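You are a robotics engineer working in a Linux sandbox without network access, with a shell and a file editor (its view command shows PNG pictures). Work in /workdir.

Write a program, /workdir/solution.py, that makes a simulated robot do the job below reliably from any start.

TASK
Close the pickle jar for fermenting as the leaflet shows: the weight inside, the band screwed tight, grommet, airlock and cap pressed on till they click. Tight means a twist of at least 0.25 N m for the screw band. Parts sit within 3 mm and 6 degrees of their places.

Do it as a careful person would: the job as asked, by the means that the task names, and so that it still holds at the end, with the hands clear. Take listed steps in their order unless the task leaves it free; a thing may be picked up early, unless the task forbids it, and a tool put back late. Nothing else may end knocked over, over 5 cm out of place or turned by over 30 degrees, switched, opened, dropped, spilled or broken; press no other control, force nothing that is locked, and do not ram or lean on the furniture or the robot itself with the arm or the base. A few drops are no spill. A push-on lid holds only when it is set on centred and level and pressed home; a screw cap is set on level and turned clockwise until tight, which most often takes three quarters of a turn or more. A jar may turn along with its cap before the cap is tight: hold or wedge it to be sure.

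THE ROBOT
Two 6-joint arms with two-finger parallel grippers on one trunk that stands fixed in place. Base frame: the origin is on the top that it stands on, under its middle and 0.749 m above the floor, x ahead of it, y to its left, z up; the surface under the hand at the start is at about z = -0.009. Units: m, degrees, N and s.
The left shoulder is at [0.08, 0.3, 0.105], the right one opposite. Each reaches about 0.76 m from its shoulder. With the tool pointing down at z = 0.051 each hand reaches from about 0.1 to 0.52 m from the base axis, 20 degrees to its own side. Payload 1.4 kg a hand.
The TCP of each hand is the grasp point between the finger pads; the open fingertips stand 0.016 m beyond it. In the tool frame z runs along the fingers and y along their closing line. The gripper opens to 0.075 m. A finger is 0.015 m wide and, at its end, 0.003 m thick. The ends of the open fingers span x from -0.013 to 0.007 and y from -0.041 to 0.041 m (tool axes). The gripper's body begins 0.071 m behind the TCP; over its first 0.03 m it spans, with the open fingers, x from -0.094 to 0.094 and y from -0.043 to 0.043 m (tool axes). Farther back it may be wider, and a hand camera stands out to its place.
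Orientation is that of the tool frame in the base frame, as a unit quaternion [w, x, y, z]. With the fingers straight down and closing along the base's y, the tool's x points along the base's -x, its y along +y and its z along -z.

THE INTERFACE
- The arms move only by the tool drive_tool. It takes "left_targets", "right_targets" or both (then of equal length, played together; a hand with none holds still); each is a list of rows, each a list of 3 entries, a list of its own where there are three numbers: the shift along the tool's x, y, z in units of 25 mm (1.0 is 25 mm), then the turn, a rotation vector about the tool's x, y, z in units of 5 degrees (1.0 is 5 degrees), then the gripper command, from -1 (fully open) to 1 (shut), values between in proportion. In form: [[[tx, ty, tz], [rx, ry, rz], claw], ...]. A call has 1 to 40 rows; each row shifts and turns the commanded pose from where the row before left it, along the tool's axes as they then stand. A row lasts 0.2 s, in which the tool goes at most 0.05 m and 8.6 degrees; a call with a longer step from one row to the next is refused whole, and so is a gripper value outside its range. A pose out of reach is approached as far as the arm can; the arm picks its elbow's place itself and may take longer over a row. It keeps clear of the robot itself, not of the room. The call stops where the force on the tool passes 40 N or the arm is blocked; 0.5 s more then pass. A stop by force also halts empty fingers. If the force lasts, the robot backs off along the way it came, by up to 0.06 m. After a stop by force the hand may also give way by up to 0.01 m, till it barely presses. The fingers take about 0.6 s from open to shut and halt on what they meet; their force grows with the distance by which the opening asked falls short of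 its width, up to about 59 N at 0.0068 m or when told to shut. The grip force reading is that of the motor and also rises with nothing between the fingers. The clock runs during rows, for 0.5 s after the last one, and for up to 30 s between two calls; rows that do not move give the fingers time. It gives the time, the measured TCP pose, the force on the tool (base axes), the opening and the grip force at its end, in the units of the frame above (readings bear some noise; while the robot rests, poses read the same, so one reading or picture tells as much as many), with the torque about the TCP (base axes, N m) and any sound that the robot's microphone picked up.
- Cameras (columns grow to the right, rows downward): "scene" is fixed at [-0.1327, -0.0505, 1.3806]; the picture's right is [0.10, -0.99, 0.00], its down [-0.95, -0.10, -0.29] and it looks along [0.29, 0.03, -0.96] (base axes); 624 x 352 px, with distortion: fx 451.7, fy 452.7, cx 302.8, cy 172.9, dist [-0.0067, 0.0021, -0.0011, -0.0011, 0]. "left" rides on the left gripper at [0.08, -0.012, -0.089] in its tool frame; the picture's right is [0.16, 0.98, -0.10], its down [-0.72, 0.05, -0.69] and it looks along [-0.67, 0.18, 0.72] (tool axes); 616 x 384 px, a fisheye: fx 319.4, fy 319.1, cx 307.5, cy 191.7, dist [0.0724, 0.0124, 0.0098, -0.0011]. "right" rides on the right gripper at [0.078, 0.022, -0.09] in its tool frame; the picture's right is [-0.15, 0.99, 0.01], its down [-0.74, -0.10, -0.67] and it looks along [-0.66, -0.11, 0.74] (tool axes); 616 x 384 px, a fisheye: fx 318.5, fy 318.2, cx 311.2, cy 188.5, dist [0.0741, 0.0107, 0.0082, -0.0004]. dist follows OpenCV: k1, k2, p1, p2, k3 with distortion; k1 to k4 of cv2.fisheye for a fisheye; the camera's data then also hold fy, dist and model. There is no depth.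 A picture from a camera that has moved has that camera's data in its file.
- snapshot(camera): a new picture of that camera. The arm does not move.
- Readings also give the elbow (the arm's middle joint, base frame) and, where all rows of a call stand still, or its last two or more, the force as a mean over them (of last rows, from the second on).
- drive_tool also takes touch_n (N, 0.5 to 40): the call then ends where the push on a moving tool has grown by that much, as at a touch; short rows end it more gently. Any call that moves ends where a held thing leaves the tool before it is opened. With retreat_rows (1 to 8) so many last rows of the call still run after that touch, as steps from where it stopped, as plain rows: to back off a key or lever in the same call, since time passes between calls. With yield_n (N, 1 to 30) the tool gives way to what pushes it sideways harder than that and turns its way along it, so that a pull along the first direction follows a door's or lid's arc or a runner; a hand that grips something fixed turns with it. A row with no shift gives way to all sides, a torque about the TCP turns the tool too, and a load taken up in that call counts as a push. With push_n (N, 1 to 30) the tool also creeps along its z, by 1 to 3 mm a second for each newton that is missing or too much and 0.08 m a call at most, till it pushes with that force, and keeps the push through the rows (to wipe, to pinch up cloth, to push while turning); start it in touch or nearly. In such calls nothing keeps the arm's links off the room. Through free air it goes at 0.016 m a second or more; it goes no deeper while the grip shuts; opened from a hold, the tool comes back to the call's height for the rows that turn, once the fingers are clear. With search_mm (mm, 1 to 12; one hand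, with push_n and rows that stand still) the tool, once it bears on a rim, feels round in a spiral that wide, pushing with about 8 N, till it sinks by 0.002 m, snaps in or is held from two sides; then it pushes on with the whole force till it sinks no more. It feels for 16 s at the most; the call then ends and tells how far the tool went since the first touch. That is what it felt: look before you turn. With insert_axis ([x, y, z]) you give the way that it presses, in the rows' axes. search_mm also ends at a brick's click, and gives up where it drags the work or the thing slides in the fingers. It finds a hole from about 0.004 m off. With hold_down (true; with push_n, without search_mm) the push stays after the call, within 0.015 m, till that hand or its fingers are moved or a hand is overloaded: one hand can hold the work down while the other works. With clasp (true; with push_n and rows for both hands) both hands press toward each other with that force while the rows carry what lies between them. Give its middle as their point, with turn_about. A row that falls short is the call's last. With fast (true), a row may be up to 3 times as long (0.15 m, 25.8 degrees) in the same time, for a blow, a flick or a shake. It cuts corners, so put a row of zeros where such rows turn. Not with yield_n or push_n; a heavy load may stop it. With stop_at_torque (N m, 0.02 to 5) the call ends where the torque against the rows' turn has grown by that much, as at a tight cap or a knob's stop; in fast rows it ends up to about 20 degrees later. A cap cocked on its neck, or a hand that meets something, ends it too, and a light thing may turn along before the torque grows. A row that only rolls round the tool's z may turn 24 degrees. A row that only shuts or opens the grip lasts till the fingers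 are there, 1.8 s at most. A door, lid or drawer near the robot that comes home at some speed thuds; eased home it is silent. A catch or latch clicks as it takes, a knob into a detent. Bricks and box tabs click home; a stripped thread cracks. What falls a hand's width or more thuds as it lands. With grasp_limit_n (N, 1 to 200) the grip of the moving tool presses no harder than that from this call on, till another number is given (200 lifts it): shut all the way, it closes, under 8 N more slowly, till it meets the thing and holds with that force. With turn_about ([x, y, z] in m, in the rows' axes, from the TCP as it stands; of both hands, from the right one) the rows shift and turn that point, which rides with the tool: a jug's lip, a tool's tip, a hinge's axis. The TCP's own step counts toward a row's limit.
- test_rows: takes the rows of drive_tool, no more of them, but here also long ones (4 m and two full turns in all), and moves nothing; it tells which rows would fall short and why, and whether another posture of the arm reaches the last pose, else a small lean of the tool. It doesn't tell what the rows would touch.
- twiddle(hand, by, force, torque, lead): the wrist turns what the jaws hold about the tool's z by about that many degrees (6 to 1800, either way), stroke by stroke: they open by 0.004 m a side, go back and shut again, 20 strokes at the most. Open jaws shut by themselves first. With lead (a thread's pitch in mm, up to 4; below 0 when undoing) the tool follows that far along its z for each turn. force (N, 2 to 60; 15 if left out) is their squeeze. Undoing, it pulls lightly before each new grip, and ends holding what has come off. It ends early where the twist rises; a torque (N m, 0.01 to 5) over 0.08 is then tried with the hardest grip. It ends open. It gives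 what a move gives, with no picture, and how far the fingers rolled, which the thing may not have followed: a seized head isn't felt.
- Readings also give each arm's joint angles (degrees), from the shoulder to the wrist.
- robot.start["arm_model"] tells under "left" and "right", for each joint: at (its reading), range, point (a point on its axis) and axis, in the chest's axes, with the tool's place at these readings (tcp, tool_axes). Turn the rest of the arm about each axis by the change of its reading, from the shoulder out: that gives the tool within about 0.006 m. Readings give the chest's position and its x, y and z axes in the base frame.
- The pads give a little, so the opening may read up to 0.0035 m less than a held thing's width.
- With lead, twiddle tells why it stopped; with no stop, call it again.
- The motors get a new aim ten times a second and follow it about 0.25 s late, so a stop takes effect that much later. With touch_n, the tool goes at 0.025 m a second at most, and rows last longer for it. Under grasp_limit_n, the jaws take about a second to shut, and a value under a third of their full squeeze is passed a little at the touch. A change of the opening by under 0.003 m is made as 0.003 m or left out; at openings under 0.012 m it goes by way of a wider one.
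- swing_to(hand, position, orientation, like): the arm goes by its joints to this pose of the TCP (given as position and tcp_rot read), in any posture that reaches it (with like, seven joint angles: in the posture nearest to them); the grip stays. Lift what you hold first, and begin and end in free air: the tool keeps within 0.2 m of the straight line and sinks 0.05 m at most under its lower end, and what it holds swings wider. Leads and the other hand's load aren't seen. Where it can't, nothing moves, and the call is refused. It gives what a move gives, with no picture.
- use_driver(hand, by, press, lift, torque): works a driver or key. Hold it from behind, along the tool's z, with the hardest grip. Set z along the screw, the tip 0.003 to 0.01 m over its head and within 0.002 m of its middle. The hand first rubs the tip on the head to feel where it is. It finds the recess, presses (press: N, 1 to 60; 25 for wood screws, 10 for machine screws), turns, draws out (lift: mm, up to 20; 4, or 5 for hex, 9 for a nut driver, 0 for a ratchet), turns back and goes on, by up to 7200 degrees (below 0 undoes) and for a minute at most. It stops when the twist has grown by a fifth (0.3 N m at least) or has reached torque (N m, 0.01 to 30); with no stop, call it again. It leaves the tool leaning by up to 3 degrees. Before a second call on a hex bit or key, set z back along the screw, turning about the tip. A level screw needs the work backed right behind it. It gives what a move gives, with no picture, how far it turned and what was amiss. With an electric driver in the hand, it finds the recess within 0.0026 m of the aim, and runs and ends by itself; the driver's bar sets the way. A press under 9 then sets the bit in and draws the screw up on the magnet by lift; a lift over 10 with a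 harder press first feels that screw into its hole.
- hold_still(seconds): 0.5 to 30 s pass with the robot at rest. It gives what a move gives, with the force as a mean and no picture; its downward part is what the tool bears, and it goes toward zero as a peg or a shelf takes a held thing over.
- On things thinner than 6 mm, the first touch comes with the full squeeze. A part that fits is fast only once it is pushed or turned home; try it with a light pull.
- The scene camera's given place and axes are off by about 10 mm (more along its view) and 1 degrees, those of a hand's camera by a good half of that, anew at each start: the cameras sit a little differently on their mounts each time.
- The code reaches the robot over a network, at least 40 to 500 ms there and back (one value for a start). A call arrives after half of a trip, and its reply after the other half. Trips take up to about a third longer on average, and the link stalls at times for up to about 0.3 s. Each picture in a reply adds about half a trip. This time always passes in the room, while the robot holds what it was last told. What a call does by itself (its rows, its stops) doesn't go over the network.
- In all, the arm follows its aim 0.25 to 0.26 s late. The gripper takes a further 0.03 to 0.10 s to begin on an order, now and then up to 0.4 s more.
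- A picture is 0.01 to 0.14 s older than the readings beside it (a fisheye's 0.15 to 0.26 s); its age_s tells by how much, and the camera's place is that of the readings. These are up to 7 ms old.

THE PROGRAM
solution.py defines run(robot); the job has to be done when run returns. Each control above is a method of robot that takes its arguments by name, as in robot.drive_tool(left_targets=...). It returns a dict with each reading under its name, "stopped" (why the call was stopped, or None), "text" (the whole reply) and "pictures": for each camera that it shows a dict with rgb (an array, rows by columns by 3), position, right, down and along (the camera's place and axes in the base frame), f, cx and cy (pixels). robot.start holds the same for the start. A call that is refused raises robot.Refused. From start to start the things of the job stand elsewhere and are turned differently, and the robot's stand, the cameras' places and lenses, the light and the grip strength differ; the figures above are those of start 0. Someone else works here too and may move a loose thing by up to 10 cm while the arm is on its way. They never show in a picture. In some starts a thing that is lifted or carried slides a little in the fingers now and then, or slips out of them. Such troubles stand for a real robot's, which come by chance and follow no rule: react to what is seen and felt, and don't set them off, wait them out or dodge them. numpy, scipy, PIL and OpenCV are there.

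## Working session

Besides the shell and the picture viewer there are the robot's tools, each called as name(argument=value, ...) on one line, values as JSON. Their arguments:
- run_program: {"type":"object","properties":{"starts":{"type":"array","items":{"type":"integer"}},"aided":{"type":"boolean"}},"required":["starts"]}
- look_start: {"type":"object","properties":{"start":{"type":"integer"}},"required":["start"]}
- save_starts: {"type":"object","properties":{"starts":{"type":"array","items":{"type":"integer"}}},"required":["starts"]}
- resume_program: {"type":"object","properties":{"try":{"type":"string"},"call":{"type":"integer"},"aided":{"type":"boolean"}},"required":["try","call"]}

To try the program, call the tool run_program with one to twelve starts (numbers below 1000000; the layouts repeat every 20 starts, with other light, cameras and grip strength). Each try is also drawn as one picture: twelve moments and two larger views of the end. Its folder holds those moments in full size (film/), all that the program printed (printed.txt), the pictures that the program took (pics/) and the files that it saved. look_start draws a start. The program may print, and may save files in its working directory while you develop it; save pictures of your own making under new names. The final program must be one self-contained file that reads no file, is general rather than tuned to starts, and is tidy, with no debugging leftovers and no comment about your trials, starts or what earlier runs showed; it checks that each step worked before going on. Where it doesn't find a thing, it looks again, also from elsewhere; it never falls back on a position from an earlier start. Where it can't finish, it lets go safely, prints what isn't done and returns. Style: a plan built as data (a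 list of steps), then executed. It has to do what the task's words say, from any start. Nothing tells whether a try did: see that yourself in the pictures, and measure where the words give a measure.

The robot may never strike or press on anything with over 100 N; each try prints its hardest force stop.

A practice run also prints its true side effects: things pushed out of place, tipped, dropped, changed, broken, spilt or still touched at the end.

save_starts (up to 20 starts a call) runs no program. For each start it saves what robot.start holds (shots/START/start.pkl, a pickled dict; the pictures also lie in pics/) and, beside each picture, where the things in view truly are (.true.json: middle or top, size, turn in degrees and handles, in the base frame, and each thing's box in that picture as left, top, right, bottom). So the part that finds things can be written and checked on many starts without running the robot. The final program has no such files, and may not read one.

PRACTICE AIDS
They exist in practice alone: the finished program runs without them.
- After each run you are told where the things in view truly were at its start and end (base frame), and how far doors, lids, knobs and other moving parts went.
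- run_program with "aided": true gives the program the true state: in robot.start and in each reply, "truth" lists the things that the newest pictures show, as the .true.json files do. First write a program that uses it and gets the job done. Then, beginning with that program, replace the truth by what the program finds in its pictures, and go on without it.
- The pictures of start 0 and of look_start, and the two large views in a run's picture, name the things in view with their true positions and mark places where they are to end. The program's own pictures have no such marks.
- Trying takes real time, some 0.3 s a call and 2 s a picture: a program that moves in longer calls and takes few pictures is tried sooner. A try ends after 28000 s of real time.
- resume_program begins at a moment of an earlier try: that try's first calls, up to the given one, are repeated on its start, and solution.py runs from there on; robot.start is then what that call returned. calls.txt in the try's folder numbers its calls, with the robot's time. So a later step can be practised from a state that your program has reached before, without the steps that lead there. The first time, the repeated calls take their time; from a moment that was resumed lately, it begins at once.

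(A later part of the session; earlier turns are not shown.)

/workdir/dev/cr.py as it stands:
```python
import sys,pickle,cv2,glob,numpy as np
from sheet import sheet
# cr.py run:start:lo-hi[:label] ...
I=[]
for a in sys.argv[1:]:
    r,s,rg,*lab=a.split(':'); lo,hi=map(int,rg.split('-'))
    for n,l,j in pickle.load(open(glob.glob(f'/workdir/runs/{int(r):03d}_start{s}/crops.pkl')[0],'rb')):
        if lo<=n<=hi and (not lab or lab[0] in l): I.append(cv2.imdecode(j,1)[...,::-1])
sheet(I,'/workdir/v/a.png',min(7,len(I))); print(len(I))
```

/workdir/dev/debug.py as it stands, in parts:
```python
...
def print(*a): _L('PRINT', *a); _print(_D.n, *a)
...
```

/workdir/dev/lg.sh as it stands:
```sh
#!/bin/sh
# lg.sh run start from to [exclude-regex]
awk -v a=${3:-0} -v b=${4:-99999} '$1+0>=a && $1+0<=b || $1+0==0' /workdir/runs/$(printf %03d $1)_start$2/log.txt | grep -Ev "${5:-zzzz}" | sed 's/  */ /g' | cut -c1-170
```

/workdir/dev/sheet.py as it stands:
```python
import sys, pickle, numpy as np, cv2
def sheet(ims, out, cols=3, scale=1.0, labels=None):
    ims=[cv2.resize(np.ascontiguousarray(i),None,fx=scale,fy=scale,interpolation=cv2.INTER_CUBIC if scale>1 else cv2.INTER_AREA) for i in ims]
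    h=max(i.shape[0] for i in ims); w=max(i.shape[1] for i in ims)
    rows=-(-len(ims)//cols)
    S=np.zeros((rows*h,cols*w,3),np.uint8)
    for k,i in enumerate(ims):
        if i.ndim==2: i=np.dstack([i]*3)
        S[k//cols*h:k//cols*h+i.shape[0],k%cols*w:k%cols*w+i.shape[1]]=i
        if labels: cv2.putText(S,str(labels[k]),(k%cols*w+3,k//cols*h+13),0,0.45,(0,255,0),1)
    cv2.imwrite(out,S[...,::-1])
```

```bash
cd /workdir/dev && ./lg.sh 16 3 340 420 "stops so far|sight" | head -70
```

```text
 0 survey
 340 l n5 (204 -19 36) e(-0.3 0.2 1.1) F(-1 0 2) Mz0.00 w42.0 T(216 -19 18) t0
 341 l n3 (205 -19 35) e(-0.2 1.1 1.0) F(-0 -0 1) Mz0.04 w42.0 T(216 -19 18) t0
 342 l n2 (205 -20 35) e(0.4 0.3 1.0) F(-0 0 0) Mz0.00 w16.0 T(217 -20 18) t0
 343 l n5 (205 -19 46) e(0.5 0.8 -1.6) F(-0 0 -2) Mz0.01 w16.0 T(216 -19 29) t0
 344 l n4 (205 -19 62) e(-0.0 0.7 -1.8) F(-0 -0 -2) Mz0.01 w16.0 T(217 -19 45) t0
 345 hold grommet (0.0 0.0 0.0) ax(-19.5 -0.1)
 346 l n15 (307 12 191) e(0.3 1.5 -0.4) F(-3 3 -3) Mz0.03 w16.0 me(0.4 1.6 30.6) t0.2 T(-1 2 31) t1
 347 hold grommet (-0.7 -1.5 -1.0) ax(-19.4 -0.1)
 347 SEAT grommet own mid(-1.4 0.6 30.2) t0.2 T(-1 2 31) t1
 348 l n4 (309 11 177) e(0.7 -0.6 0.2) F(0 -1 -0) Mz0.02 w21.1 me(0.8 -0.6 18.2) t0.3 T(1 0 18) t0
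 349 r n19 (209 -143 235) e(-1.0 -2.1 -0.1) F(1 1 3) Mz-0.04 w74.9 T(1 1 16) t1
 349 watch right True q(42 119 -90 9 13 -17) d0.31
 350 l n3 (309 12 170) e(1.0 0.5 -1.7) F(3 -3 2) Mz0.02 w21.3 me(1.0 0.5 11.3) t0.3 T(1 2 11) t1
 351 l n3 (308 11 171) e(1.0 0.2 -2.4) F(1 -0 -1) Mz-0.02 w21.3 me(0.2 -0.1 11.9) t0.3 T(1 2 11) t1
 352 l n3 (308 11 171) e(1.2 0.1 -3.3) F(1 -0 -1) Mz0.02 w21.3 me(0.2 -0.1 11.9) t0.3 T(1 2 11) t1
 353 l n3 (307 11 173) e(0.2 0.0 -1.9) F(2 -2 1) Mz0.03 w21.3 me(-0.9 -0.2 14.1) t0.5 T(1 2 13) t0
 354 hold grommet (-0.7 -0.4 -1.3) ax(-19.0 -0.1)
 354 SEAT grommet own mid(0.7 1.4 12.4) t0.9 T(1 2 13) t0
 355 SEAT grommet side none t0.9 T(1 2 13) t0
 356 l n3 (308 9 173) e(0.8 -0.3 -0.5) F(-3 4 -3) Mz0.02 w21.3 me(0.5 -0.5 14.7) t0.7 T(1 0 14) t0
 357 l n3 (307 9 173) e(0.6 -0.2 0.1) F(-0 1 0) Mz-0.01 w21.3 me(-0.0 0.1 14.0) t0.3 T(0 0 13) t1
 358 hold grommet (-0.9 -0.3 -1.7) ax(-15.5 -0.0)
 358 SEAT grommet own mid(0.6 -0.5 12.8) t3.9 T(0 0 13) t1
 359 SEAT grommet side mid(0.0 -0.4 13.2) t3.9 T(0 0 13) t1
 360 l n3 (307 9 170) e(0.1 0.3 0.4) F(-3 4 -3) Mz0.00 w21.3 me(-0.6 0.6 11.2) t0.2 T(0 1 10) t4
 361 l n3 (307 9 169) e(-0.3 0.3 0.9) F(-3 3 -3) Mz0.00 w21.3 me(-0.5 0.1 10.7) t0.1 T(0 0 9) t5
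 362 l n3 (307 9 169) e(-0.5 0.2 0.7) F(-3 3 -2) Mz0.00 w21.3 me(-0.4 -0.1 9.9) t0.1 T(0 0 9) t5
 362 lower (5, 0.001)
 363 l n3 (307 9 166) e(-0.9 0.6 0.1) F(2 -1 2) Mz-0.01 w21.3 me(-0.8 0.4 7.3) t0.3 T(0 1 6) t5
 364 l n3 (308 8 164) e(-0.5 0.2 0.3) F(-1 2 -0) Mz0.03 w21.3 me(0.0 -0.3 5.5) t0.3 T(0 0 5) t5
 365 l n3 (308 9 161) e(-0.5 0.5 -0.4) F(3 -4 3) Mz0.00 w21.3 me(-0.0 0.2 2.8) t0.3 T(0 0 1) t5
 366 l n3 (308 9 161) e(0.2 -0.1 1.0) F(-2 2 1) Mz-0.02 w21.3 me(0.0 0.3 2.1) t0.6 T(0 0 1) t5
 367 l n3 (307 9 160) e(-0.6 0.5 2.5) F(0 -0 6) Mz-0.03 w21.3 me(-0.3 -0.0 1.7) t0.4 T(0 0 1) t5
 368 l n3 (307 9 160) e(0.6 -0.8 4.1) F(1 -1 9) Mz0.01 w21.3 me(-0.4 0.3 1.1) t0.2 T(0 0 1) t4
 368 LOWERED 1.1 T(0 0 1) t4
 369 l n2 (307 9 160) e(0.5 -0.8 4.0) F(1 -1 11) Mz0.01 w20.7 me(-0.5 0.3 1.0) t0.0 T(0 0 1) t4
 369 lower (30, 0.008)
 370 l n3 (308 9 160) e(0.1 1.2 2.9) F(-3 3 5) Mz0.03 w20.7 me(0.5 0.7 1.2) t0.3 T(0 0 1) t4
 371 l n3 (307 9 160) e(-0.1 0.8 4.6) F(1 -1 12) Mz0.03 w20.7 me(-0.1 -0.1 0.9) t0.3 T(0 0 1) t4
 372 l n3 (306 9 159) e(1.3 -2.1 6.5) F(1 -1 15) Mz0.01 w20.7 me(-1.0 -0.3 0.4) t0.4 T(0 0 1) t4
 373 l n3 (307 9 158) e(3.5 -3.0 8.2) F(-0 1 16) Mz0.00 w20.7 me(-0.1 0.3 -0.1) t0.6 T(0 0 1) t3
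 374 l n3 (307 9 158) e(3.5 -3.3 9.8) F(-0 0 19) Mz0.03 w20.7 me(-0.4 0.2 -0.5) t0.9 T(0 0 2) t3
 375 l n3 (306 9 157) e(4.0 -4.7 11.4) F(-2 3 21) Mz-0.01 w20.7 me(-0.9 -0.0 -1.0) t0.9 T(0 0 2) t3
 376 l n3 (306 10 156) e(4.0 -4.8 12.1) F(-1 1 23) Mz-0.03 w20.7 me(-1.5 0.7 -2.4) t0.9 T(0 0 2) t2
 377 l n3 (306 10 155) e(4.7 -5.7 12.7) F(-1 1 25) Mz0.02 w20.7 me(-1.7 0.7 -3.9) t0.8 T(0 0 2) t2
 378 l n3 (306 10 153) e(5.4 -6.2 12.9) F(-1 2 25) Mz-0.04 w20.7 me(-1.6 0.8 -5.7) t1.0 T(0 0 2) t2
 379 l n3 (306 9 151) e(5.4 -6.9 13.5) F(-2 3 25) Mz-0.03 w20.7 me(-1.6 0.4 -7.1) t1.1 T(0 0 2) t2
 380 l n3 (306 10 151) e(5.4 -6.8 15.1) F(-0 1 30) Mz-0.03 w20.7 me(-1.7 0.5 -7.5) t1.2 T(0 0 2) t1
 381 l n3 (306 10 151) e(7.5 -8.5 17.1) F(-2 2 31) Mz-0.01 w20.7 me(-1.5 0.9 -7.7) t1.3 T(0 0 2) t1
 382 l n3 (306 10 150) e(8.0 -8.4 18.7) F(-0 1 37) Mz0.03 w20.7 me(-1.2 1.2 -8.1) t1.4 T(0 0 2) t1
 382 LOWERED -8.2 T(0 0 2) t1
 383 l n5 (307 9 162) e(0.9 -0.3 -0.5) F(-2 2 -2) Mz0.00 w20.7 me(-0.1 0.0 3.1) t1.2 T(0 0 2) t3
 384 l n3 (308 9 161) e(-0.2 1.4 -0.7) F(-4 4 -3) Mz0.02 w20.7 me(0.4 -0.2 2.7) t0.4 T(0 -1 2) t5
 385 l n3 (308 9 162) e(-0.3 2.0 -1.3) F(3 -2 2) Mz0.05 w20.7 me(0.5 0.0 3.2) t0.3 T(0 0 2) t4
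 386 l n3 (308 9 162) e(-0.7 2.6 -1.5) F(-3 3 -3) Mz-0.01 w20.7 me(0.2 0.0 3.7) t0.3 T(0 -1 2) t4
 387 l n3 (308 8 163) e(-0.6 2.5 -1.0) F(-2 2 -2) Mz0.06 w20.7 me(0.7 -0.6 4.6) t0.2 T(0 -1 4) t4
 387 lower (5, 0.001)
 388 l n3 (308 8 161) e(-1.0 2.8 -1.3) F(3 -3 4) Mz0.02 w20.7 me(0.2 -0.5 2.4) t0.3 T(0 -1 1) t4
 389 l n3 (308 8 161) e(-1.3 2.8 0.4) F(3 -3 7) Mz0.01 w20.7 me(0.1 -0.6 2.1) t0.3 T(0 -1 1) t4
 390 l n3 (307 8 160) e(-1.0 1.9 1.8) F(0 0 7) Mz0.02 w20.7 me(-0.1 -0.6 1.3) t0.3 T(0 -1 1) t4
 391 l n3 (307 8 159) e(-1.0 1.7 3.4) F(1 -1 11) Mz-0.02 w20.7 me(-0.3 -0.6 0.9) t0.4 T(0 -1 1) t3
 391 LOWERED 0.9 T(0 -1 1) t3
 392 l n2 (307 8 159) e(-1.0 1.7 3.4) F(1 -1 11) Mz0.01 w20.7 me(-0.3 -0.6 0.9) t0.4 T(0 -1 1) t3
 392 lower (30, 0.008)
 393 l n3 (307 8 160) e(-2.0 2.8 1.5) F(0 0 6) Mz0.03 w20.7 me(-0.2 -0.8 1.4) t0.2 T(0 -1 1) t4
 394 l n3 (307 8 159) e(-2.4 2.9 3.0) F(-1 2 8) Mz0.00 w20.7 me(0.0 -0.7 0.9) t0.4 T(0 -1 1) t3
 395 l n3 (308 9 159) e(-1.8 2.6 5.0) F(0 -1 13) Mz0.00 w20.7 me(0.3 -0.3 0.8) t0.6 T(0 -1 2) t3
 396 l n3 (307 8 159) e(-0.2 0.2 6.9) F(-2 3 13) Mz-0.02 w20.7 me(0.0 -0.5 0.3) t0.7 T(0 -1 2) t3
 397 l n3 (307 8 159) e(-0.7 0.2 8.6) F(-0 1 18) Mz0.00 w20.7 me(-0.3 -0.8 0.1) t0.8 T(0 -1 2) t3
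```

```bash
cd /workdir/runs && grep -n "===" 007_start1/log.txt; grep -l snap */log.txt; for s in 1 3; do grep -n -B6 -A1 "snap" 007_start$s/log.txt | sed 's/  */ /g; s/\[ /[/g; s/ \]/]/g' | cut -c1-200; done | head -70; grep -n "def press" -A32 007_start1/solution.py
```

```text
5:=== pick pickle jar left
21:=== pick glass weight left
68:=== pick sealing ring left
109:=== pick vented lid left
144:=== pick screw band left
263:=== pick grommet right
306:=== pick airlock right
353:=== pick airlock float right
400:=== pick airlock cap right
007_start1/log.txt
007_start3/log.txt
008_start3/log.txt
427-right go [0.266 0.036 0.208] err [-0.6 -1. -1.9] [-0.3 0.3 -0.7] F [2.3 3.9 6.1] M [-0.07 0.07 0.03] w 0.0376 20.9 t 633.5 
428- ## airlock cap rel [1. 0.] foot 55 tilt 0 yaw 71.0 jar [0.262, 0.044, 0.07] 0 70.0 
429-right go [0.266 0.036 0.205] err [-0.3 -0.9 0.5] [0.1 0.1 -0.9] F [1.2 2.7 7.9] M [-0.09 0.03 -0.03] w 0.0376 20.9 t 634.6 
430- ## airlock cap rel [1. 0.] foot 55 tilt 1 yaw 71.0 jar [0.262, 0.044, 0.07] 0 70.0 
431-right go [0.266 0.036 0.202] err [-0.1 0.4 2.8] [0.5 -0.3 -0.6] F [1.2 2.1 9.4] M [-0.08 0.03 0.03] w 0.0376 20.8 t 635.7 
432- ## airlock cap rel [2. 1.] foot 54 tilt 2 yaw 71.0 jar [0.262, 0.044, 0.07] 0 70.0 
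433:right go [0.266 0.036 0.202] err [8.4 12.5 -1.9] [5.9 -2.5 -0.8] F [-3. -4.4 -0.1] M [0.08 -0.06 0.01] w 0.038 21.0 t 643.4 {'stopped': 'stopped in row 10 (right hand): it sank and bears again, or
434- ## airlock cap rel [9. 13.] foot 46 tilt 16 yaw 72.0 jar [0.262, 0.044, 0.071] 1 70.0 
300-right go [0.216 0.105 0.165] err [4.3 -0.6 3.9] [-0.1 0.5 -0.1] F [2.7 5.8 4.5] M [-0.02 0.04 0.04] w 0.0201 24.0 t 380.8 
301- ## grommet rel [0. 1.] foot 1 tilt 0 yaw -168.0 jar [0.233, 0.092, 0.073] 0 -126.0 
302-right go [0.216 0.105 0.162] err [4.2 -0.7 6.4] [0.1 0.3 -0.1] F [1.9 3.5 7.9] M [-0.11 0.04 0.05] w 0.0201 23.8 t 381.7 
303- ## grommet rel [0. 1.] foot 1 tilt 0 yaw -168.0 jar [0.233, 0.092, 0.073] 0 -126.0 
304-right go [0.216 0.105 0.159] err [4.1 -0.7 8.7] [0.4 0.1 -0.2] F [1.9 2.7 10.5] M [-0.15 0.04 0.03] w 0.0201 23.8 t 382.6 
305- ## grommet rel [0. 1.] foot 0 tilt 1 yaw -168.0 jar [0.233, 0.092, 0.073] 0 -126.0 
306:right go [0.216 0.105 0.159] err [4.6 -1.3 8.1] [1.9 -0.3 -0.6] F [1.1 3.7 8.4] M [-0.13 0.05 0.03] w 0.0201 23.9 t 394.4 {'stopped': 'stopped in row 10 (right hand): it sank and bears again, or i
307- ## grommet rel [0. 1.] foot 0 tilt 0 yaw -168.0 jar [0.233, 0.092, 0.073] 0 -126.0 
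```

```bash
cd /workdir/runs && grep -h "snap" 007_start*/log.txt 008_start3/log.txt | sed 's/  */ /g; s/\[ /[/g; s/ \]/]/g' | cut -c1-520; grep -n "search_mm" -B3 -A3 007_start1/solution.py | cut -c1-220; sed 's/  */ /g; s/\[ /[/g; s/ \]/]/g' 008_start3/log.txt | cut -c1-200 | head -60
```

```text
right go [0.266 0.036 0.202] err [8.4 12.5 -1.9] [5.9 -2.5 -0.8] F [-3. -4.4 -0.1] M [0.08 -0.06 0.01] w 0.038 21.0 t 643.4 {'stopped': 'stopped in row 10 (right hand): it sank and bears again, or is held from two sides; the commanded pose is now the measured one', 'the right tool went since the first touch': [0.0076, 0.0119, -0.0042], 'heard': 'snap, snap', 'stopped in row 10 (right hand)': 'it sank and bears again, or is held from two sides; the commanded pose is now the measured one'}
right go [0.216 0.105 0.159] err [4.6 -1.3 8.1] [1.9 -0.3 -0.6] F [1.1 3.7 8.4] M [-0.13 0.05 0.03] w 0.0201 23.9 t 394.4 {'stopped': 'stopped in row 10 (right hand): it sank and bears again, or is held from two sides; the commanded pose is now the measured one', 'the right tool went since the first touch': [-0.0001, -0.0001, -0.0013], 'heard': 'snap', 'stopped in row 10 (right hand)': 'it sank and bears again, or is held from two sides; the commanded pose is now the measured one'}
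right go [0.229 0.095 0.154] err [1.8 -0.2 11.1] [0.9 -0.4 -0.7] F [-0.4 -1.4 17.4] M [-0.27 0.21 -0.03] w 0.0203 24.1 t 407.1 {'heard': 'snap'}
right go [0.229 0.093 0.187] err [2.5 2.2 15.6] [2.1 -0.7 -0.4] F [-2.4 -5.5 19.9] M [-0.25 0.19 0.] w 0.0308 26.0 t 459.8 {'heard': 'snap'}
right go [0.229 0.097 0.192] err [7.6 10.4 19.5] [4.2 -1.6 -0.3] F [-0.5 -1.7 18.] M [-0.26 -0.01 0.] w 0.038 22.1 t 557.8 {'heard': 'snap'}
214-                if A.f[2] > 9: break
215-            axis = (A.true()[1].T @ -UP).tolist()
216-            if push:
217:                show(name, A.go(A.cp, A.cR, n=10, push_n=push, search_mm=3, insert_axis=axis))
218-            snap(robot, A.side, 'down ' + name); snap(robot, B.side, 'watchdown ' + name)
219-            if name == 'screw band':
220-                B.park(B.s * 10)
['stopped', 'text', 'time_s', 'left_position', 'left_tcp_rot', 'left_force', 'left_mean force', 'left_moment', 'left_gripper_width', 'left_gripper_force', 'left_joint angles', 'left_elbow', 'right_pos
=== pick band
left go [0.229 0.087 0.148] err [0. 0. 0.] [0. 0. 0.] F [-1. 0. 0.5] M [0.17 0.02 0.] w 0.0604 54.7 t 341.5 
left go [0.23 0.088 0.148] err [-0.5 -0.3 -0.9] [-0.3 -0.1 0.6] F [-2.2 1.7 7.2] M [0.08 -0.25 0.13] w 0.0604 54.6 t 343.4 
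 ## screw band rel [0. 0.] foot -11 tilt 0 yaw 81.0 jar [0.233, 0.092, 0.073] 0 -126.0 
left go [0.231 0.089 0.148] err [-0.3 0.3 -1.1] [-0.2 -0. 0.6] F [-3.4 1.5 8.3] M [0.12 -0.32 0.11] w 0.0604 55.4 t 345.3 
 ## screw band rel [0. 0.] foot -11 tilt 0 yaw 66.0 jar [0.233, 0.092, 0.073] 0 -126.0 
left go [0.231 0.09 0.148] err [-0.9 0.2 -1.3] [-0.4 0. 0.9] F [-3.9 1.9 6.9] M [-0.2 -0.3 0.08] w 0.0604 54.8 t 347.3 
 ## screw band rel [0. 0.] foot -11 tilt 0 yaw 51.0 jar [0.233, 0.092, 0.073] 0 -126.0 
left go [0.232 0.09 0.148] err [-1.2 0.5 -1.5] [-0.1 -0. 1.9] F [-2.4 1.8 8.4] M [-0.09 0.03 0.31] w 0.0604 55.1 t 349.2 
 ## screw band rel [0. 0.] foot -12 tilt 0 yaw 38.0 jar [0.233, 0.093, 0.073] 0 -129.0 
left go [0.232 0.09 0.148] err [-1.2 0.6 -0.7] [-0.1 -0. 2.] F [-0.7 0.1 0.2] M [0.01 0. -0.03] w 0.075 0.1 t 351.3 
left go [0.229 0.089 0.152] err [0.3 -0.7 -3.8] [0. -0.1 -0.] F [-0.1 -0.1 0.4] M [-0.11 -0.03 -0.02] w 0.0604 55.9 t 360.8 
 ## screw band rel [1. 0.] foot -12 tilt 0 yaw 38.0 jar [0.233, 0.092, 0.073] 0 -129.0 
left go [0.23 0.09 0.152] err [-0.8 0.3 -4.8] [-0. 0. 1.9] F [-1.8 1.9 9.8] M [-0.06 0.01 0.27] w 0.0604 55.6 t 362.8 
 ## screw band rel [0. 0.] foot -12 tilt 0 yaw 25.0 jar [0.234, 0.094, 0.073] 0 -141.0 
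left go [0.231 0.091 0.152] err [0.8 -2.4 -4.6] [-0.6 -0.3 1.9] F [0.2 -0.9 7.2] M [0.08 -0.07 0.26] w 0.0604 55.8 t 364.7 
 ## screw band rel [0. 0.] foot -12 tilt 0 yaw 10.0 jar [0.236, 0.091, 0.073] 0 -156.0 
left go [0.232 0.092 0.152] err [2.1 -4.2 -9.8] [-1.7 -1. 3.5] F [-0.8 1.5 23.6] M [0.02 0.15 0.58] w 0.0604 55.5 t 366.6 
 ## screw band rel [0. 0.] foot -12 tilt 0 yaw -3.0 jar [0.239, 0.089, 0.072] 0 -168.0 
left go [0.233 0.093 0.152] err [3.9 -8.8 -11.6] [-2.7 -1.5 4.1] F [0.3 1.2 28.3] M [-0.1 0.43 0.54] w 0.0606 56.1 t 368.5 
 ## screw band rel [0. 0.] foot -12 tilt 0 yaw -18.0 jar [0.242, 0.085, 0.072] 0 178.0 
left go [0.233 0.093 0.152] err [0.6 -0.7 -21.5] [0.1 -0.1 0.6] F [0.9 -1.9 1.9] M [0.01 0. 0.06] w 0.0747 0.0 t 369.8 
left go [0.234 0.092 0.156] err [-0.8 0.1 -0.5] [0.4 -0.4 0.5] F [-2.1 0.4 -2.3] M [-0.03 -0.09 0.03] w 0.0747 0.1 t 371.2 
left go [0.201 0.131 0.27] err [0.2 -0.9 -0.7] [-0. -0.4 -0.2] F [1.7 0.8 -2.9] M [-0.06 -0.03 -0.04] w 0.0747 0.1 t 372.7 
left go [0.277 0.338 0.27] err [-3.9 -0.4 0.3] [0.5 -0. -0.1] F [0.4 -0.3 -0.1] M [-0.02 -0.01 -0.06] w 0.0747 0.1 t 375.0 
=== pick grommet right
right go [0.204 -0.009 0.218] err [-1. -0.8 2.9] [-0.2 0.1 -1.] F [2. 2.4 2.3] M [-0.08 0.04 0.02] w 0.045 0.1 t 377.7 
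right go [0.203 -0.008 0.04] err [0.4 0.6 2.5] [0.2 0.3 -0.4] F [-2.1 -3.1 -0.8] M [0.05 -0.01 0.] w 0.045 0.1 t 383.5 
right go [0.202 -0.008 0.038] err [0.8 0.4 1.7] [0.1 0.3 -0.6] F [-0.3 0.4 1.1] M [-0.06 0.01 -0.04] w 0.0143 15.5 t 387.8 
 ## grommet rel [-25. -104.] foot -125 tilt 0 yaw -173.0 jar [0.242, 0.085, 0.073] 0 178.0 
right go [0.203 -0.008 0.07] err [1.2 1.2 0.8] [0.1 0.3 -0.6] F [-0.5 -0.3 -2.2] M [0.05 0. 0.01] w 0.0137 16.6 t 389.4 
 ## grommet rel [-24. -103.] foot -94 tilt 1 yaw -173.0 jar [0.242, 0.085, 0.073] 0 178.0 
right go [0.204 0.04 0.261] err [3.1 -0.6 1.5] [0.2 0.2 -0.6] F [-0.3 -1.7 -2.6] M [0.04 -0.01 0.01] w 0.0137 16.1 t 392.3 
right go [0.23 0.095 0.197] err [1. -0.9 -0.2] [0.5 0.2 -0.2] F [-1.8 -5.2 -4.3] M [0.07 0.01 0.] w 0.0137 16.4 t 393.6 
right go [0.23 0.095 0.183] err [1.4 0.4 2.2] [0.6 0.2 -0.3] F [-2.5 -5.8 -3.7] M [0.04 -0.03 0.] w 0.0184 27.9 t 394.8 
 ## grommet rel [2. 0.] foot 18 tilt 0 yaw -170.0 jar [0.242, 0.085, 0.073] 0 178.0 
right go [0.229 0.095 0.177] err [1.5 -1. 0.1] [-0.1 0.2 -0.2] F [-1.5 -3.5 -2.2] M [0.05 0.01 0.02] w 0.0201 22.6 t 395.8 
 ## grommet rel [1. -2.] foot 10 tilt 1 yaw -170.0 jar [0.242, 0.085, 0.073] 0 178.0 
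right go [0.228 0.097 0.177] err [1.8 0.5 2.1] [0.2 0.1 -0.2] F [1.5 0.7 1.2] M [0. 0.01 0.03] w 0.0201 23.9 t 396.7 
 ## grommet rel [1. 2.] foot 12 tilt 0 yaw -170.0 jar [0.242, 0.085, 0.073] 0 178.0 
right go [0.227 0.095 0.177] err [0.7 -0.6 -0.7] [-0.3 0.4 -0.4] F [3.2 5.4 2.2] M [-0.04 0.03 0.01] w 0.0201 23.1 t 397.6 
 ## grommet rel [-1. -1.] foot 9 tilt 1 yaw -170.0 jar [0.242, 0.085, 0.073] 0 178.0 
right go [0.228 0.096 0.177] err [0.8 0.5 1.7] [0.2 0.1 -0.3] F [-1.2 -4.5 -1.6] M [0.03 0. 0.05] w 0.0201 23.4 t 398.5 
 ## grommet rel [-1. 1.] foot 11 tilt 0 yaw -170.0 jar [0.242, 0.085, 0.073] 0 178.0 
right go [0.229 0.095 0.177] err [0.7 0.7 1.4] [0.2 0.1 -0.4] F [1.8 4. 1.4] M [-0.06 0.01 -0.06] w 0.0201 23.5 t 399.4 
 ## grommet rel [0. 1.] foot 11 tilt 0 yaw -170.0 jar [0.242, 0.085, 0.073] 0 178.0 
right go [0.229 0.095 0.174] err [0.9 0.3 1.6] [-0. 0.3 -0.5] F [0.8 3.5 3.] M [-0.06 0.02 -0.01] w 0.0201 23.4 t 400.7 
 ## grommet rel [-1. 0.] foot 8 tilt 0 yaw -170.0 jar [0.242, 0.085, 0.073] 0 178.0 
right go [0.229 0.095 0.171] err [1.3 -0.2 1.6] [-0.1 0.2 -0.5] F [2.2 3.8 3.2] M [-0.08 0.05 -0.04] w 0.0201 23.2 t 401.6 
 ## grommet rel [-1. 0.] foot 5 tilt 0 yaw -170.0 jar [0.242, 0.085, 0.073] 0 178.0 
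right go [0.229 0.095 0.168] err [1.6 -0.3 1.3] [-0.1 0.1 -0.6] F [2.8 6.5 2.8] M [-0.07 0.03 -0.01] w 0.0201 23.2 t 402.5 
 ## grommet rel [0. 0.] foot 1 tilt 1 yaw -170.0 jar [0.242, 0.085, 0.073] 0 178.0 
right go [0.229 0.095 0.165] err [1.4 0. 2.8] [0.1 -0.1 -0.6] F [1.9 4.2 6.5] M [-0.11 0.03 -0.05] w 0.0201 23.3 t 403.4 
 ## grommet rel [0. 0.] foot 1 tilt 1 yaw -170.0 jar [0.242, 0.085, 0.073] 0 178.0 
right go [0.229 0.095 0.162] err [1.1 0.4 5.3] [0.2 -0.3 -0.5] F [1. 1.3 7.8] M [-0.13 0.02 0.02] w 0.0201 22.8 t 404.3 
 ## grommet rel [0. 0.] foot 0 tilt 1 yaw -170.0 jar [0.242, 0.085, 0.073] 0 178.0 
right go [0.229 0.095 0.159] err [1.8 -0.1 7.6] [0.5 -0.2 -0.6] F [1.4 1.4 12.5] M [-0.16 0.09 -0.02] w 0.0201 23.1 t 405.3 
 ## grommet rel [0. 0.] foot 0 tilt 1 yaw -170.0 jar [0.242, 0.085, 0.073] 0 178.0 
right go [0.229 0.095 0.156] err [1.9 -0.4 9.6] [0.7 -0.4 -0.6] F [-0.2 -0.3 14.] M [-0.19 0.06 -0.03] w 0.0201 22.6 t 406.2 
```

```bash
cd /workdir/dev && python - <<'E'
import pickle
R=pickle.load(open('../runs/016_start1/rec.pkl','rb'))
for n in (329,336,350):
    for t in R[n][2]['truth']:
        if t['name'] in('grommet','vented lid','pickle jar','glass weight','screw band','sealing ring'): print(n,{k:v for k,v in t.items() if k not in('box','boxes')})
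print({k:v for k,v in R[336][2].items() if k not in('truth',)})
E
./lg.sh 16 1 366 9999 "stops so far|sight" | grep -E "LOWERED|PRINT" | head -40; python cr.py 16:1:300-330
```

```text
329 {'name': 'pickle jar', 'centre': [0.231, 0.002, 0.07], 'size': [0.084, 0.084, 0.124], 'yaw': 60.0, 'tilt': 0, 'foot_top_z': [0.008, 0.132]}
329 {'name': 'glass weight', 'centre': [0.231, 0.001, 0.118], 'size': [0.043, 0.043, 0.023], 'yaw': -135.0, 'tilt': 0, 'foot_top_z': [0.106, 0.129]}
329 {'name': 'sealing ring', 'centre': [0.231, 0.001, 0.131], 'size': [0.053, 0.053, 0.008], 'yaw': 58.0, 'tilt': 0, 'foot_top_z': [0.127, 0.135]}
329 {'name': 'vented lid', 'centre': [0.231, 0.001, 0.134], 'size': [0.053, 0.054, 0.009], 'yaw': -179.0, 'tilt': 0, 'foot_top_z': [0.129, 0.138]}
329 {'name': 'screw band', 'centre': [0.231, 0.002, 0.131], 'size': [0.061, 0.062, 0.02], 'yaw': -84.0, 'tilt': 0, 'foot_top_z': [0.121, 0.141]}
329 {'name': 'grommet', 'centre': [0.23, 0.001, 0.142], 'size': [0.021, 0.022, 0.014], 'yaw': 114.0, 'tilt': 2, 'foot_top_z': [0.135, 0.15]}
336 {'name': 'pickle jar', 'centre': [0.231, 0.002, 0.07], 'size': [0.084, 0.084, 0.124], 'yaw': 60.0, 'tilt': 0, 'foot_top_z': [0.008, 0.132]}
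336 {'name': 'glass weight', 'centre': [0.231, 0.001, 0.118], 'size': [0.043, 0.043, 0.023], 'yaw': -135.0, 'tilt': 0, 'foot_top_z': [0.106, 0.129]}
336 {'name': 'sealing ring', 'centre': [0.231, 0.001, 0.131], 'size': [0.053, 0.053, 0.008], 'yaw': 58.0, 'tilt': 0, 'foot_top_z': [0.127, 0.135]}
336 {'name': 'vented lid', 'centre': [0.231, 0.001, 0.134], 'size': [0.053, 0.054, 0.009], 'yaw': -179.0, 'tilt': 0, 'foot_top_z': [0.129, 0.138]}
336 {'name': 'screw band', 'centre': [0.231, 0.002, 0.131], 'size': [0.061, 0.062, 0.02], 'yaw': -84.0, 'tilt': 0, 'foot_top_z': [0.121, 0.141]}
336 {'name': 'grommet', 'centre': [0.23, 0.001, 0.142], 'size': [0.021, 0.022, 0.014], 'yaw': 114.0, 'tilt': 1, 'foot_top_z': [0.135, 0.149]}
350 {'name': 'pickle jar', 'centre': [0.231, 0.002, 0.07], 'size': [0.084, 0.084, 0.124], 'yaw': 60.0, 'tilt': 0, 'foot_top_z': [0.008, 0.132]}
350 {'name': 'glass weight', 'centre': [0.231, 0.001, 0.118], 'size': [0.043, 0.043, 0.023], 'yaw': -135.0, 'tilt': 0, 'foot_top_z': [0.106, 0.129]}
350 {'name': 'sealing ring', 'centre': [0.231, 0.002, 0.131], 'size': [0.053, 0.053, 0.008], 'yaw': 58.0, 'tilt': 0, 'foot_top_z': [0.127, 0.135]}
350 {'name': 'vented lid', 'centre': [0.231, 0.002, 0.134], 'size': [0.053, 0.054, 0.009], 'yaw': -179.0, 'tilt': 0, 'foot_top_z': [0.129, 0.138]}
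350 {'name': 'screw band', 'centre': [0.231, 0.002, 0.131], 'size': [0.061, 0.062, 0.02], 'yaw': -84.0, 'tilt': 0, 'foot_top_z': [0.121, 0.141]}
350 {'name': 'grommet', 'centre': [0.231, 0.002, 0.142], 'size': [0.021, 0.022, 0.014], 'yaw': 114.0, 'tilt': 2, 'foot_top_z': [0.135, 0.15]}
{'stopped': None, 'time_s': 676.8, 'left_position': [0.1341, 0.1539, 0.2239], 'left_tcp_rot': [0.238, 0.474, 0.835, -0.144], 'left_force': [-0.1, 0.2, 1.6], 'left_mean force': [0.11, 0.04, 1.79], 'left_moment': [0.04, 0.03, -0.07], 'left_gripper_width': 0.0749, 'left_gripper_force': 0.0, 'left_joint angles': [63.6, -37.4, 0.0, 108.6, 76.4, 91.5, 3.9], 'left_elbow': [-0.0021, 0.4261, 0.315], 'right_position': [0.2317, -0.0066, 0.154], 'right_tcp_rot': [0.175, -0.488, 0.849, 0.105], 'right_force': [-0.5, -2.9, 18.5], 'right_mean force': [-0.16, -2.53, 19.44], 'right_moment': [0.11, -0.01, -0.03], 'right_gripper_width': 0.0198, 'right_gripper_force': 49.7, 'right_joint angles': [59.4, 2.8, 0.0, 95.6, 58.0, 89.4, -0.3], 'right_elbow': [0.077, -0.2719, 0.3689], "right joints allow a turn about the tool's z of": [120.0, -120.0], 'chest position': [0.0001, -0.0, 0.105], 'chest axes': [[1.0, 0.0, 0.0001], [0.0, 1.0, 0.0], [-0.0001, 0.0, 1.0]], 'pictures': {}}
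 366 LOWERED 1.7 T(0 -1 3) t1
 366 PRINT Setback: the grommet did not click.
 386 LOWERED 3.2 T(0 -1 3) t2
 400 LOWERED -7.2 T(0 0 3) t1
 409 LOWERED 2.4 T(0 0 3) t1
 422 LOWERED -6.4 T(0 -1 3) t1
 422 PRINT Setback: the grommet did not click.
 441 LOWERED 2.4 T(0 0 3) t2
 455 LOWERED -7.2 T(0 -1 3) t1
 462 LOWERED 2.9 T(0 -1 3) t2
 476 LOWERED 1.2 T(0 0 3) t1
 476 PRINT Setback: the grommet did not click.
 477 PRINT Not done: press the grommet into the lid; press the airlock into the grommet; put the float into the airlock; press the cap on the airlock
12
```

View /workdir/v/a.png

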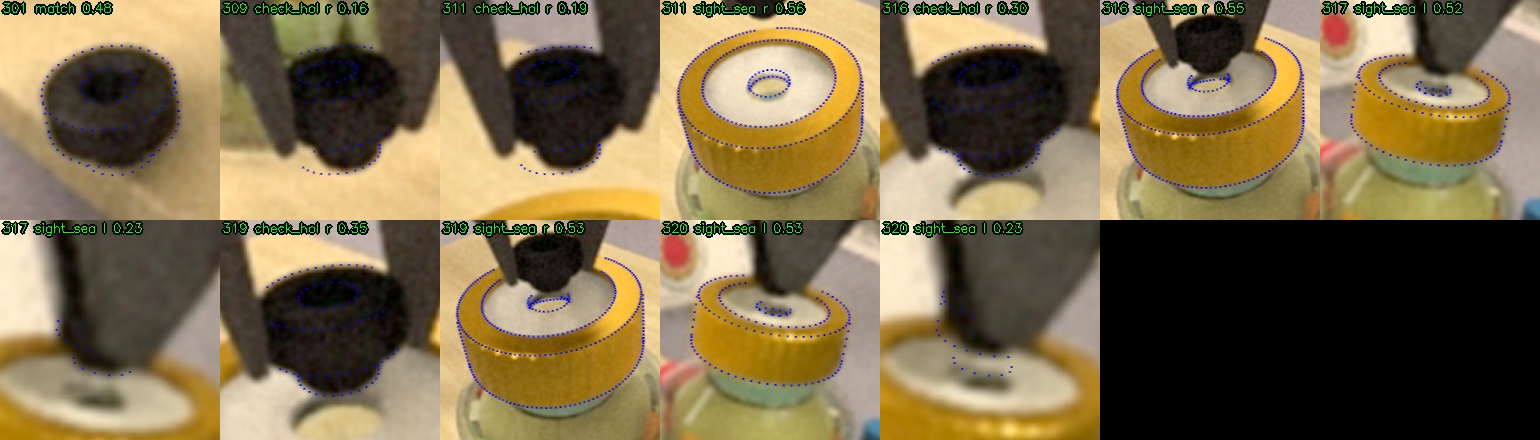

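```bash
cd /workdir/dev && ./lg.sh 16 1 205 297 "stops so far|sight sight|hold|SEAT" | awk 'NR<24 || NR>74' | cut -c1-150; for r in 16:3 16:14 15:1 15:14; do ./lg.sh ${r%:*} ${r#*:} 0 9999 | grep -A2 "torque" | cut -c1-130; done
```

```text
 0 survey
 205 l n3 (236 5 161) e(-1.3 0.1 1.0) F(1 -2 1) Mz-0.01 w61.1 me(-0.4 -0.2 16.0) t0.5 T(1 0 16) t0 y101/61
 206 l n3 (236 5 158) e(-1.4 -0.2 0.2) F(2 -3 2) Mz-0.03 w61.1 me(-0.3 -0.3 13.2) t0.5 T(1 0 13) t0 y101/61
 207 l n3 (237 6 155) e(-1.3 0.5 -0.1) F(2 -4 2) Mz0.02 w61.1 me(-0.0 0.6 10.9) t0.4 T(1 0 10) t0 y101/61
 208 l n3 (237 6 154) e(-1.2 0.7 -0.0) F(2 -4 2) Mz0.02 w61.1 me(0.1 0.5 9.0) t0.4 T(1 0 8) t0 y101/61
 209 l n3 (236 6 152) e(-1.6 1.0 0.9) F(3 -3 3) Mz0.03 w61.1 me(-0.4 0.5 7.9) t0.3 T(0 0 7) t0 y101/61
 210 l n3 (236 6 152) e(-1.8 1.5 2.4) F(1 -2 6) Mz0.03 w61.1 me(-0.4 0.6 7.4) t0.5 T(-1 0 7) t0 y102/61
 211 l n3 (236 6 152) e(-2.0 1.8 4.1) F(2 -2 12) Mz0.02 w61.1 me(-0.4 0.7 7.2) t0.3 T(-1 0 7) t0 y101/61
 211 LOWERED 0.2 T(-1 0 7) t0 y101/61
 212 r n20 (216 -458 276) e(-1.3 1.7 -0.4) F(-1 1 -3) Mz-0.03 w74.9 T(-1 0 7) t0 y101/61
 212 twist
 213 l n18 (239 5 152) e(-1.0 2.2 1.6) F(0 -1 4) Mz0.01 w61.1 me(-1.4 -0.3 7.1) t0.4 T(0 0 7) t0 y52/60
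 214 l n3 (239 6 152) e(-0.9 1.1 0.9) F(-3 4 -4) Mz0.03 w61.1 me(-0.8 -0.1 7.1) t0.4 T(0 0 7) t0 y52/60
 215 l n2 (239 6 152) e(-1.0 1.2 1.0) F(0 0 -0) Mz-0.01 w74.9 T(0 0 7) t0 y52/60
 216 sight screw_on ['l'] r31 s0.53 d(-0.3 -0.6 0.0) ax(-0.1 -0.6) sd(0.2 0.7 1.2)
 217 l n21 (234 2 153) e(-1.1 -0.3 1.2) F(-1 1 -2) Mz-0.05 w74.9 T(0 0 7) t0 y52/60
 218 l n3 (235 2 153) e(-0.3 -0.2 1.2) F(-2 2 -2) Mz-0.03 w74.9 T(0 0 7) t0 y52/60
 219 l n3 (234 2 152) e(-0.5 -0.6 0.9) F(2 -4 1) Mz-0.01 w74.9 T(0 0 7) t0 y52/60
 220 l n2 (234 4 152) e(-0.8 0.9 0.5) F(2 -3 1) Mz0.05 w61.1 T(0 0 7) t0 y52/60
 220 twist
 221 l n3 (234 5 151) e(-3.5 1.4 5.4) F(1 -4 12) Mz0.01 w61.1 T(0 1 7) t0 y52/60
 222 l n3 (235 5 149) e(-4.4 0.9 8.3) F(-0 -3 19) Mz-0.02 w61.1 T(0 0 7) t0 y52/60
 223 l n3 (235 5 149) e(-4.9 1.1 9.7) F(0 -2 21) Mz-0.05 w61.1 T(0 0 7) t0 y53/60
 272 l n2 (233 3 149) e(-2.6 -0.5 3.5) F(-1 2 0) Mz-0.01 w60.4 T(0 0 3) t0 y21/60
 272 twist
 273 l n3 (234 4 148) e(-5.0 -0.1 8.2) F(1 -3 13) Mz-0.05 w60.4 T(0 0 2) t0 y21/60
 274 l n3 (234 4 147) e(-5.9 0.3 11.0) F(-0 -3 19) Mz0.01 w60.4 T(0 0 2) t0 y21/60
 275 l n3 (234 4 146) e(-6.8 -0.2 12.2) F(-0 0 21) Mz0.03 w60.4 T(0 0 2) t0 y21/60
 276 l n3 (234 4 146) e(-6.7 -0.1 13.0) F(-1 -0 23) Mz-0.05 w60.4 T(0 0 2) t0 y21/60
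 277 l n35 (238 7 144) e(0.2 4.2 12.0) F(0 4 19) Mz0.11 w60.4 T(0 0 1) t0 y-77/60
 278 l n3 (239 7 146) e(-1.3 -0.9 3.8) F(-0 2 2) Mz-0.02 w60.4 T(0 0 1) t0 y-77/60
 279 l n2 (238 7 146) e(-1.8 -1.0 3.7) F(-0 2 -0) Mz-0.05 w74.9 T(0 0 1) t0 y-77/60
 280 sight screw_on ['l'] r31 s0.53 d(-0.5 -0.4 -1.0) ax(-0.1 -0.6) sd(0.1 0.8 1.2)
 281 l n21 (233 1 148) e(-2.7 -1.9 3.0) F(-1 2 -3) Mz-0.05 w74.9 T(0 0 1) t0 y-77/60
 282 l n3 (233 1 148) e(-2.7 -1.9 3.0) F(-1 1 -1) Mz-0.02 w74.9 T(0 0 1) t0 y-77/60
 283 l n3 (233 2 147) e(-2.8 -1.3 2.9) F(2 -4 2) Mz0.00 w74.9 T(0 0 1) t0 y-77/60
 284 l n2 (233 3 147) e(-2.6 -0.8 3.0) F(-1 1 0) Mz-0.01 w60.4 T(0 0 1) t0 y-77/60
 284 twist
 285 l n3 (233 4 146) e(-5.1 -0.5 7.8) F(0 -1 10) Mz-0.05 w60.4 T(0 0 1) t0 y-77/60
 286 l n3 (233 4 145) e(-7.1 -0.6 11.6) F(0 -2 19) Mz0.00 w60.4 T(0 0 1) t0 y-77/60
 287 l n3 (234 4 144) e(-6.8 -0.5 12.9) F(-0 -2 21) Mz0.03 w60.4 T(0 0 1) t0 y-77/60
 288 l n3 (234 4 144) e(-6.8 -0.5 13.3) F(-1 -0 23) Mz0.04 w60.4 T(0 0 1) t0 y-77/60
 289 ! drive_tool {'stopped': 'stopped in row 4 (left hand): the torque grew by the amount asked; the commanded pose is now the measured one', 'stoppe
 289 l n35 (233 4 146) e(0.0 0.0 0.0) F(1 -1 4) Mz-0.07 w60.4 T(0 0 1) t0 y-84/60
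 290 l n3 (234 5 146) e(0.1 0.1 0.1) F(1 -2 5) Mz0.02 w60.4 T(0 0 1) t0 y-84/60
 291 l n2 (233 4 144) e(-0.3 0.0 -1.3) F(-1 2 0) Mz-0.04 w74.9 T(0 0 1) t0 y-84/60
 292 sight screw_on ['l'] r31 s0.57 d(2.5 1.1 -0.1) ax(-0.0 0.3) sd(0.8 0.2 1.2)
 293 l n5 (233 5 172) e(-0.4 0.2 -2.4) F(-2 4 -2) Mz-0.05 w74.9 T(0 0 1) t0 y-84/60
 293 INSPECT screw band T(0 0 1) t0 y-84/60
 295 l n10 (209 45 202) e(-0.1 1.0 -0.1) F(2 -2 2) Mz0.01 w74.9 T(0 0 1) t0 y-84/60
 295 watch left True q(-59 90 -73 -0 -1 -0) d0.19
 296 sight inspect ['l'] r31 s0.65 d(-0.9 -2.3 0.8) ax(0.0 -0.0) sd(0.8 1.0 1.5)
 297 r n20 (136 -138 226) e(-0.4 1.3 1.4) F(-1 1 2) Mz0.00 w74.9 T(0 0 1) t0 y-84/60
 297 watch right True q(65 126 -95 3 -2 5) d0.31
 326 ! drive_tool {'stopped': 'stopped in row 13 (left hand): the torque grew by the amount asked; the commanded pose is now the m
 326 l n35 (305 9 149) e(0.0 0.0 0.0) F(1 -2 7) Mz-0.04 w60.4 T(0 0 0) t0 y19/-135
 327 l n3 (305 9 149) e(-0.0 -0.1 -0.0) F(1 -2 7) Mz0.01 w60.4 T(0 0 0) t0 y19/-135
 290 ! drive_tool {'stopped': 'stopped in row 16 (left hand): the torque grew by the amount asked; the commanded pose is now the m
 290 l n35 (282 5 145) e(0.0 0.0 0.0) F(2 -2 7) Mz-0.05 w60.8 T(0 0 1) t0 y-58/4
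 291 l n3 (282 5 145) e(0.1 -0.0 -0.0) F(1 -2 8) Mz0.00 w60.8 T(0 0 1) t0 y-58/4
```

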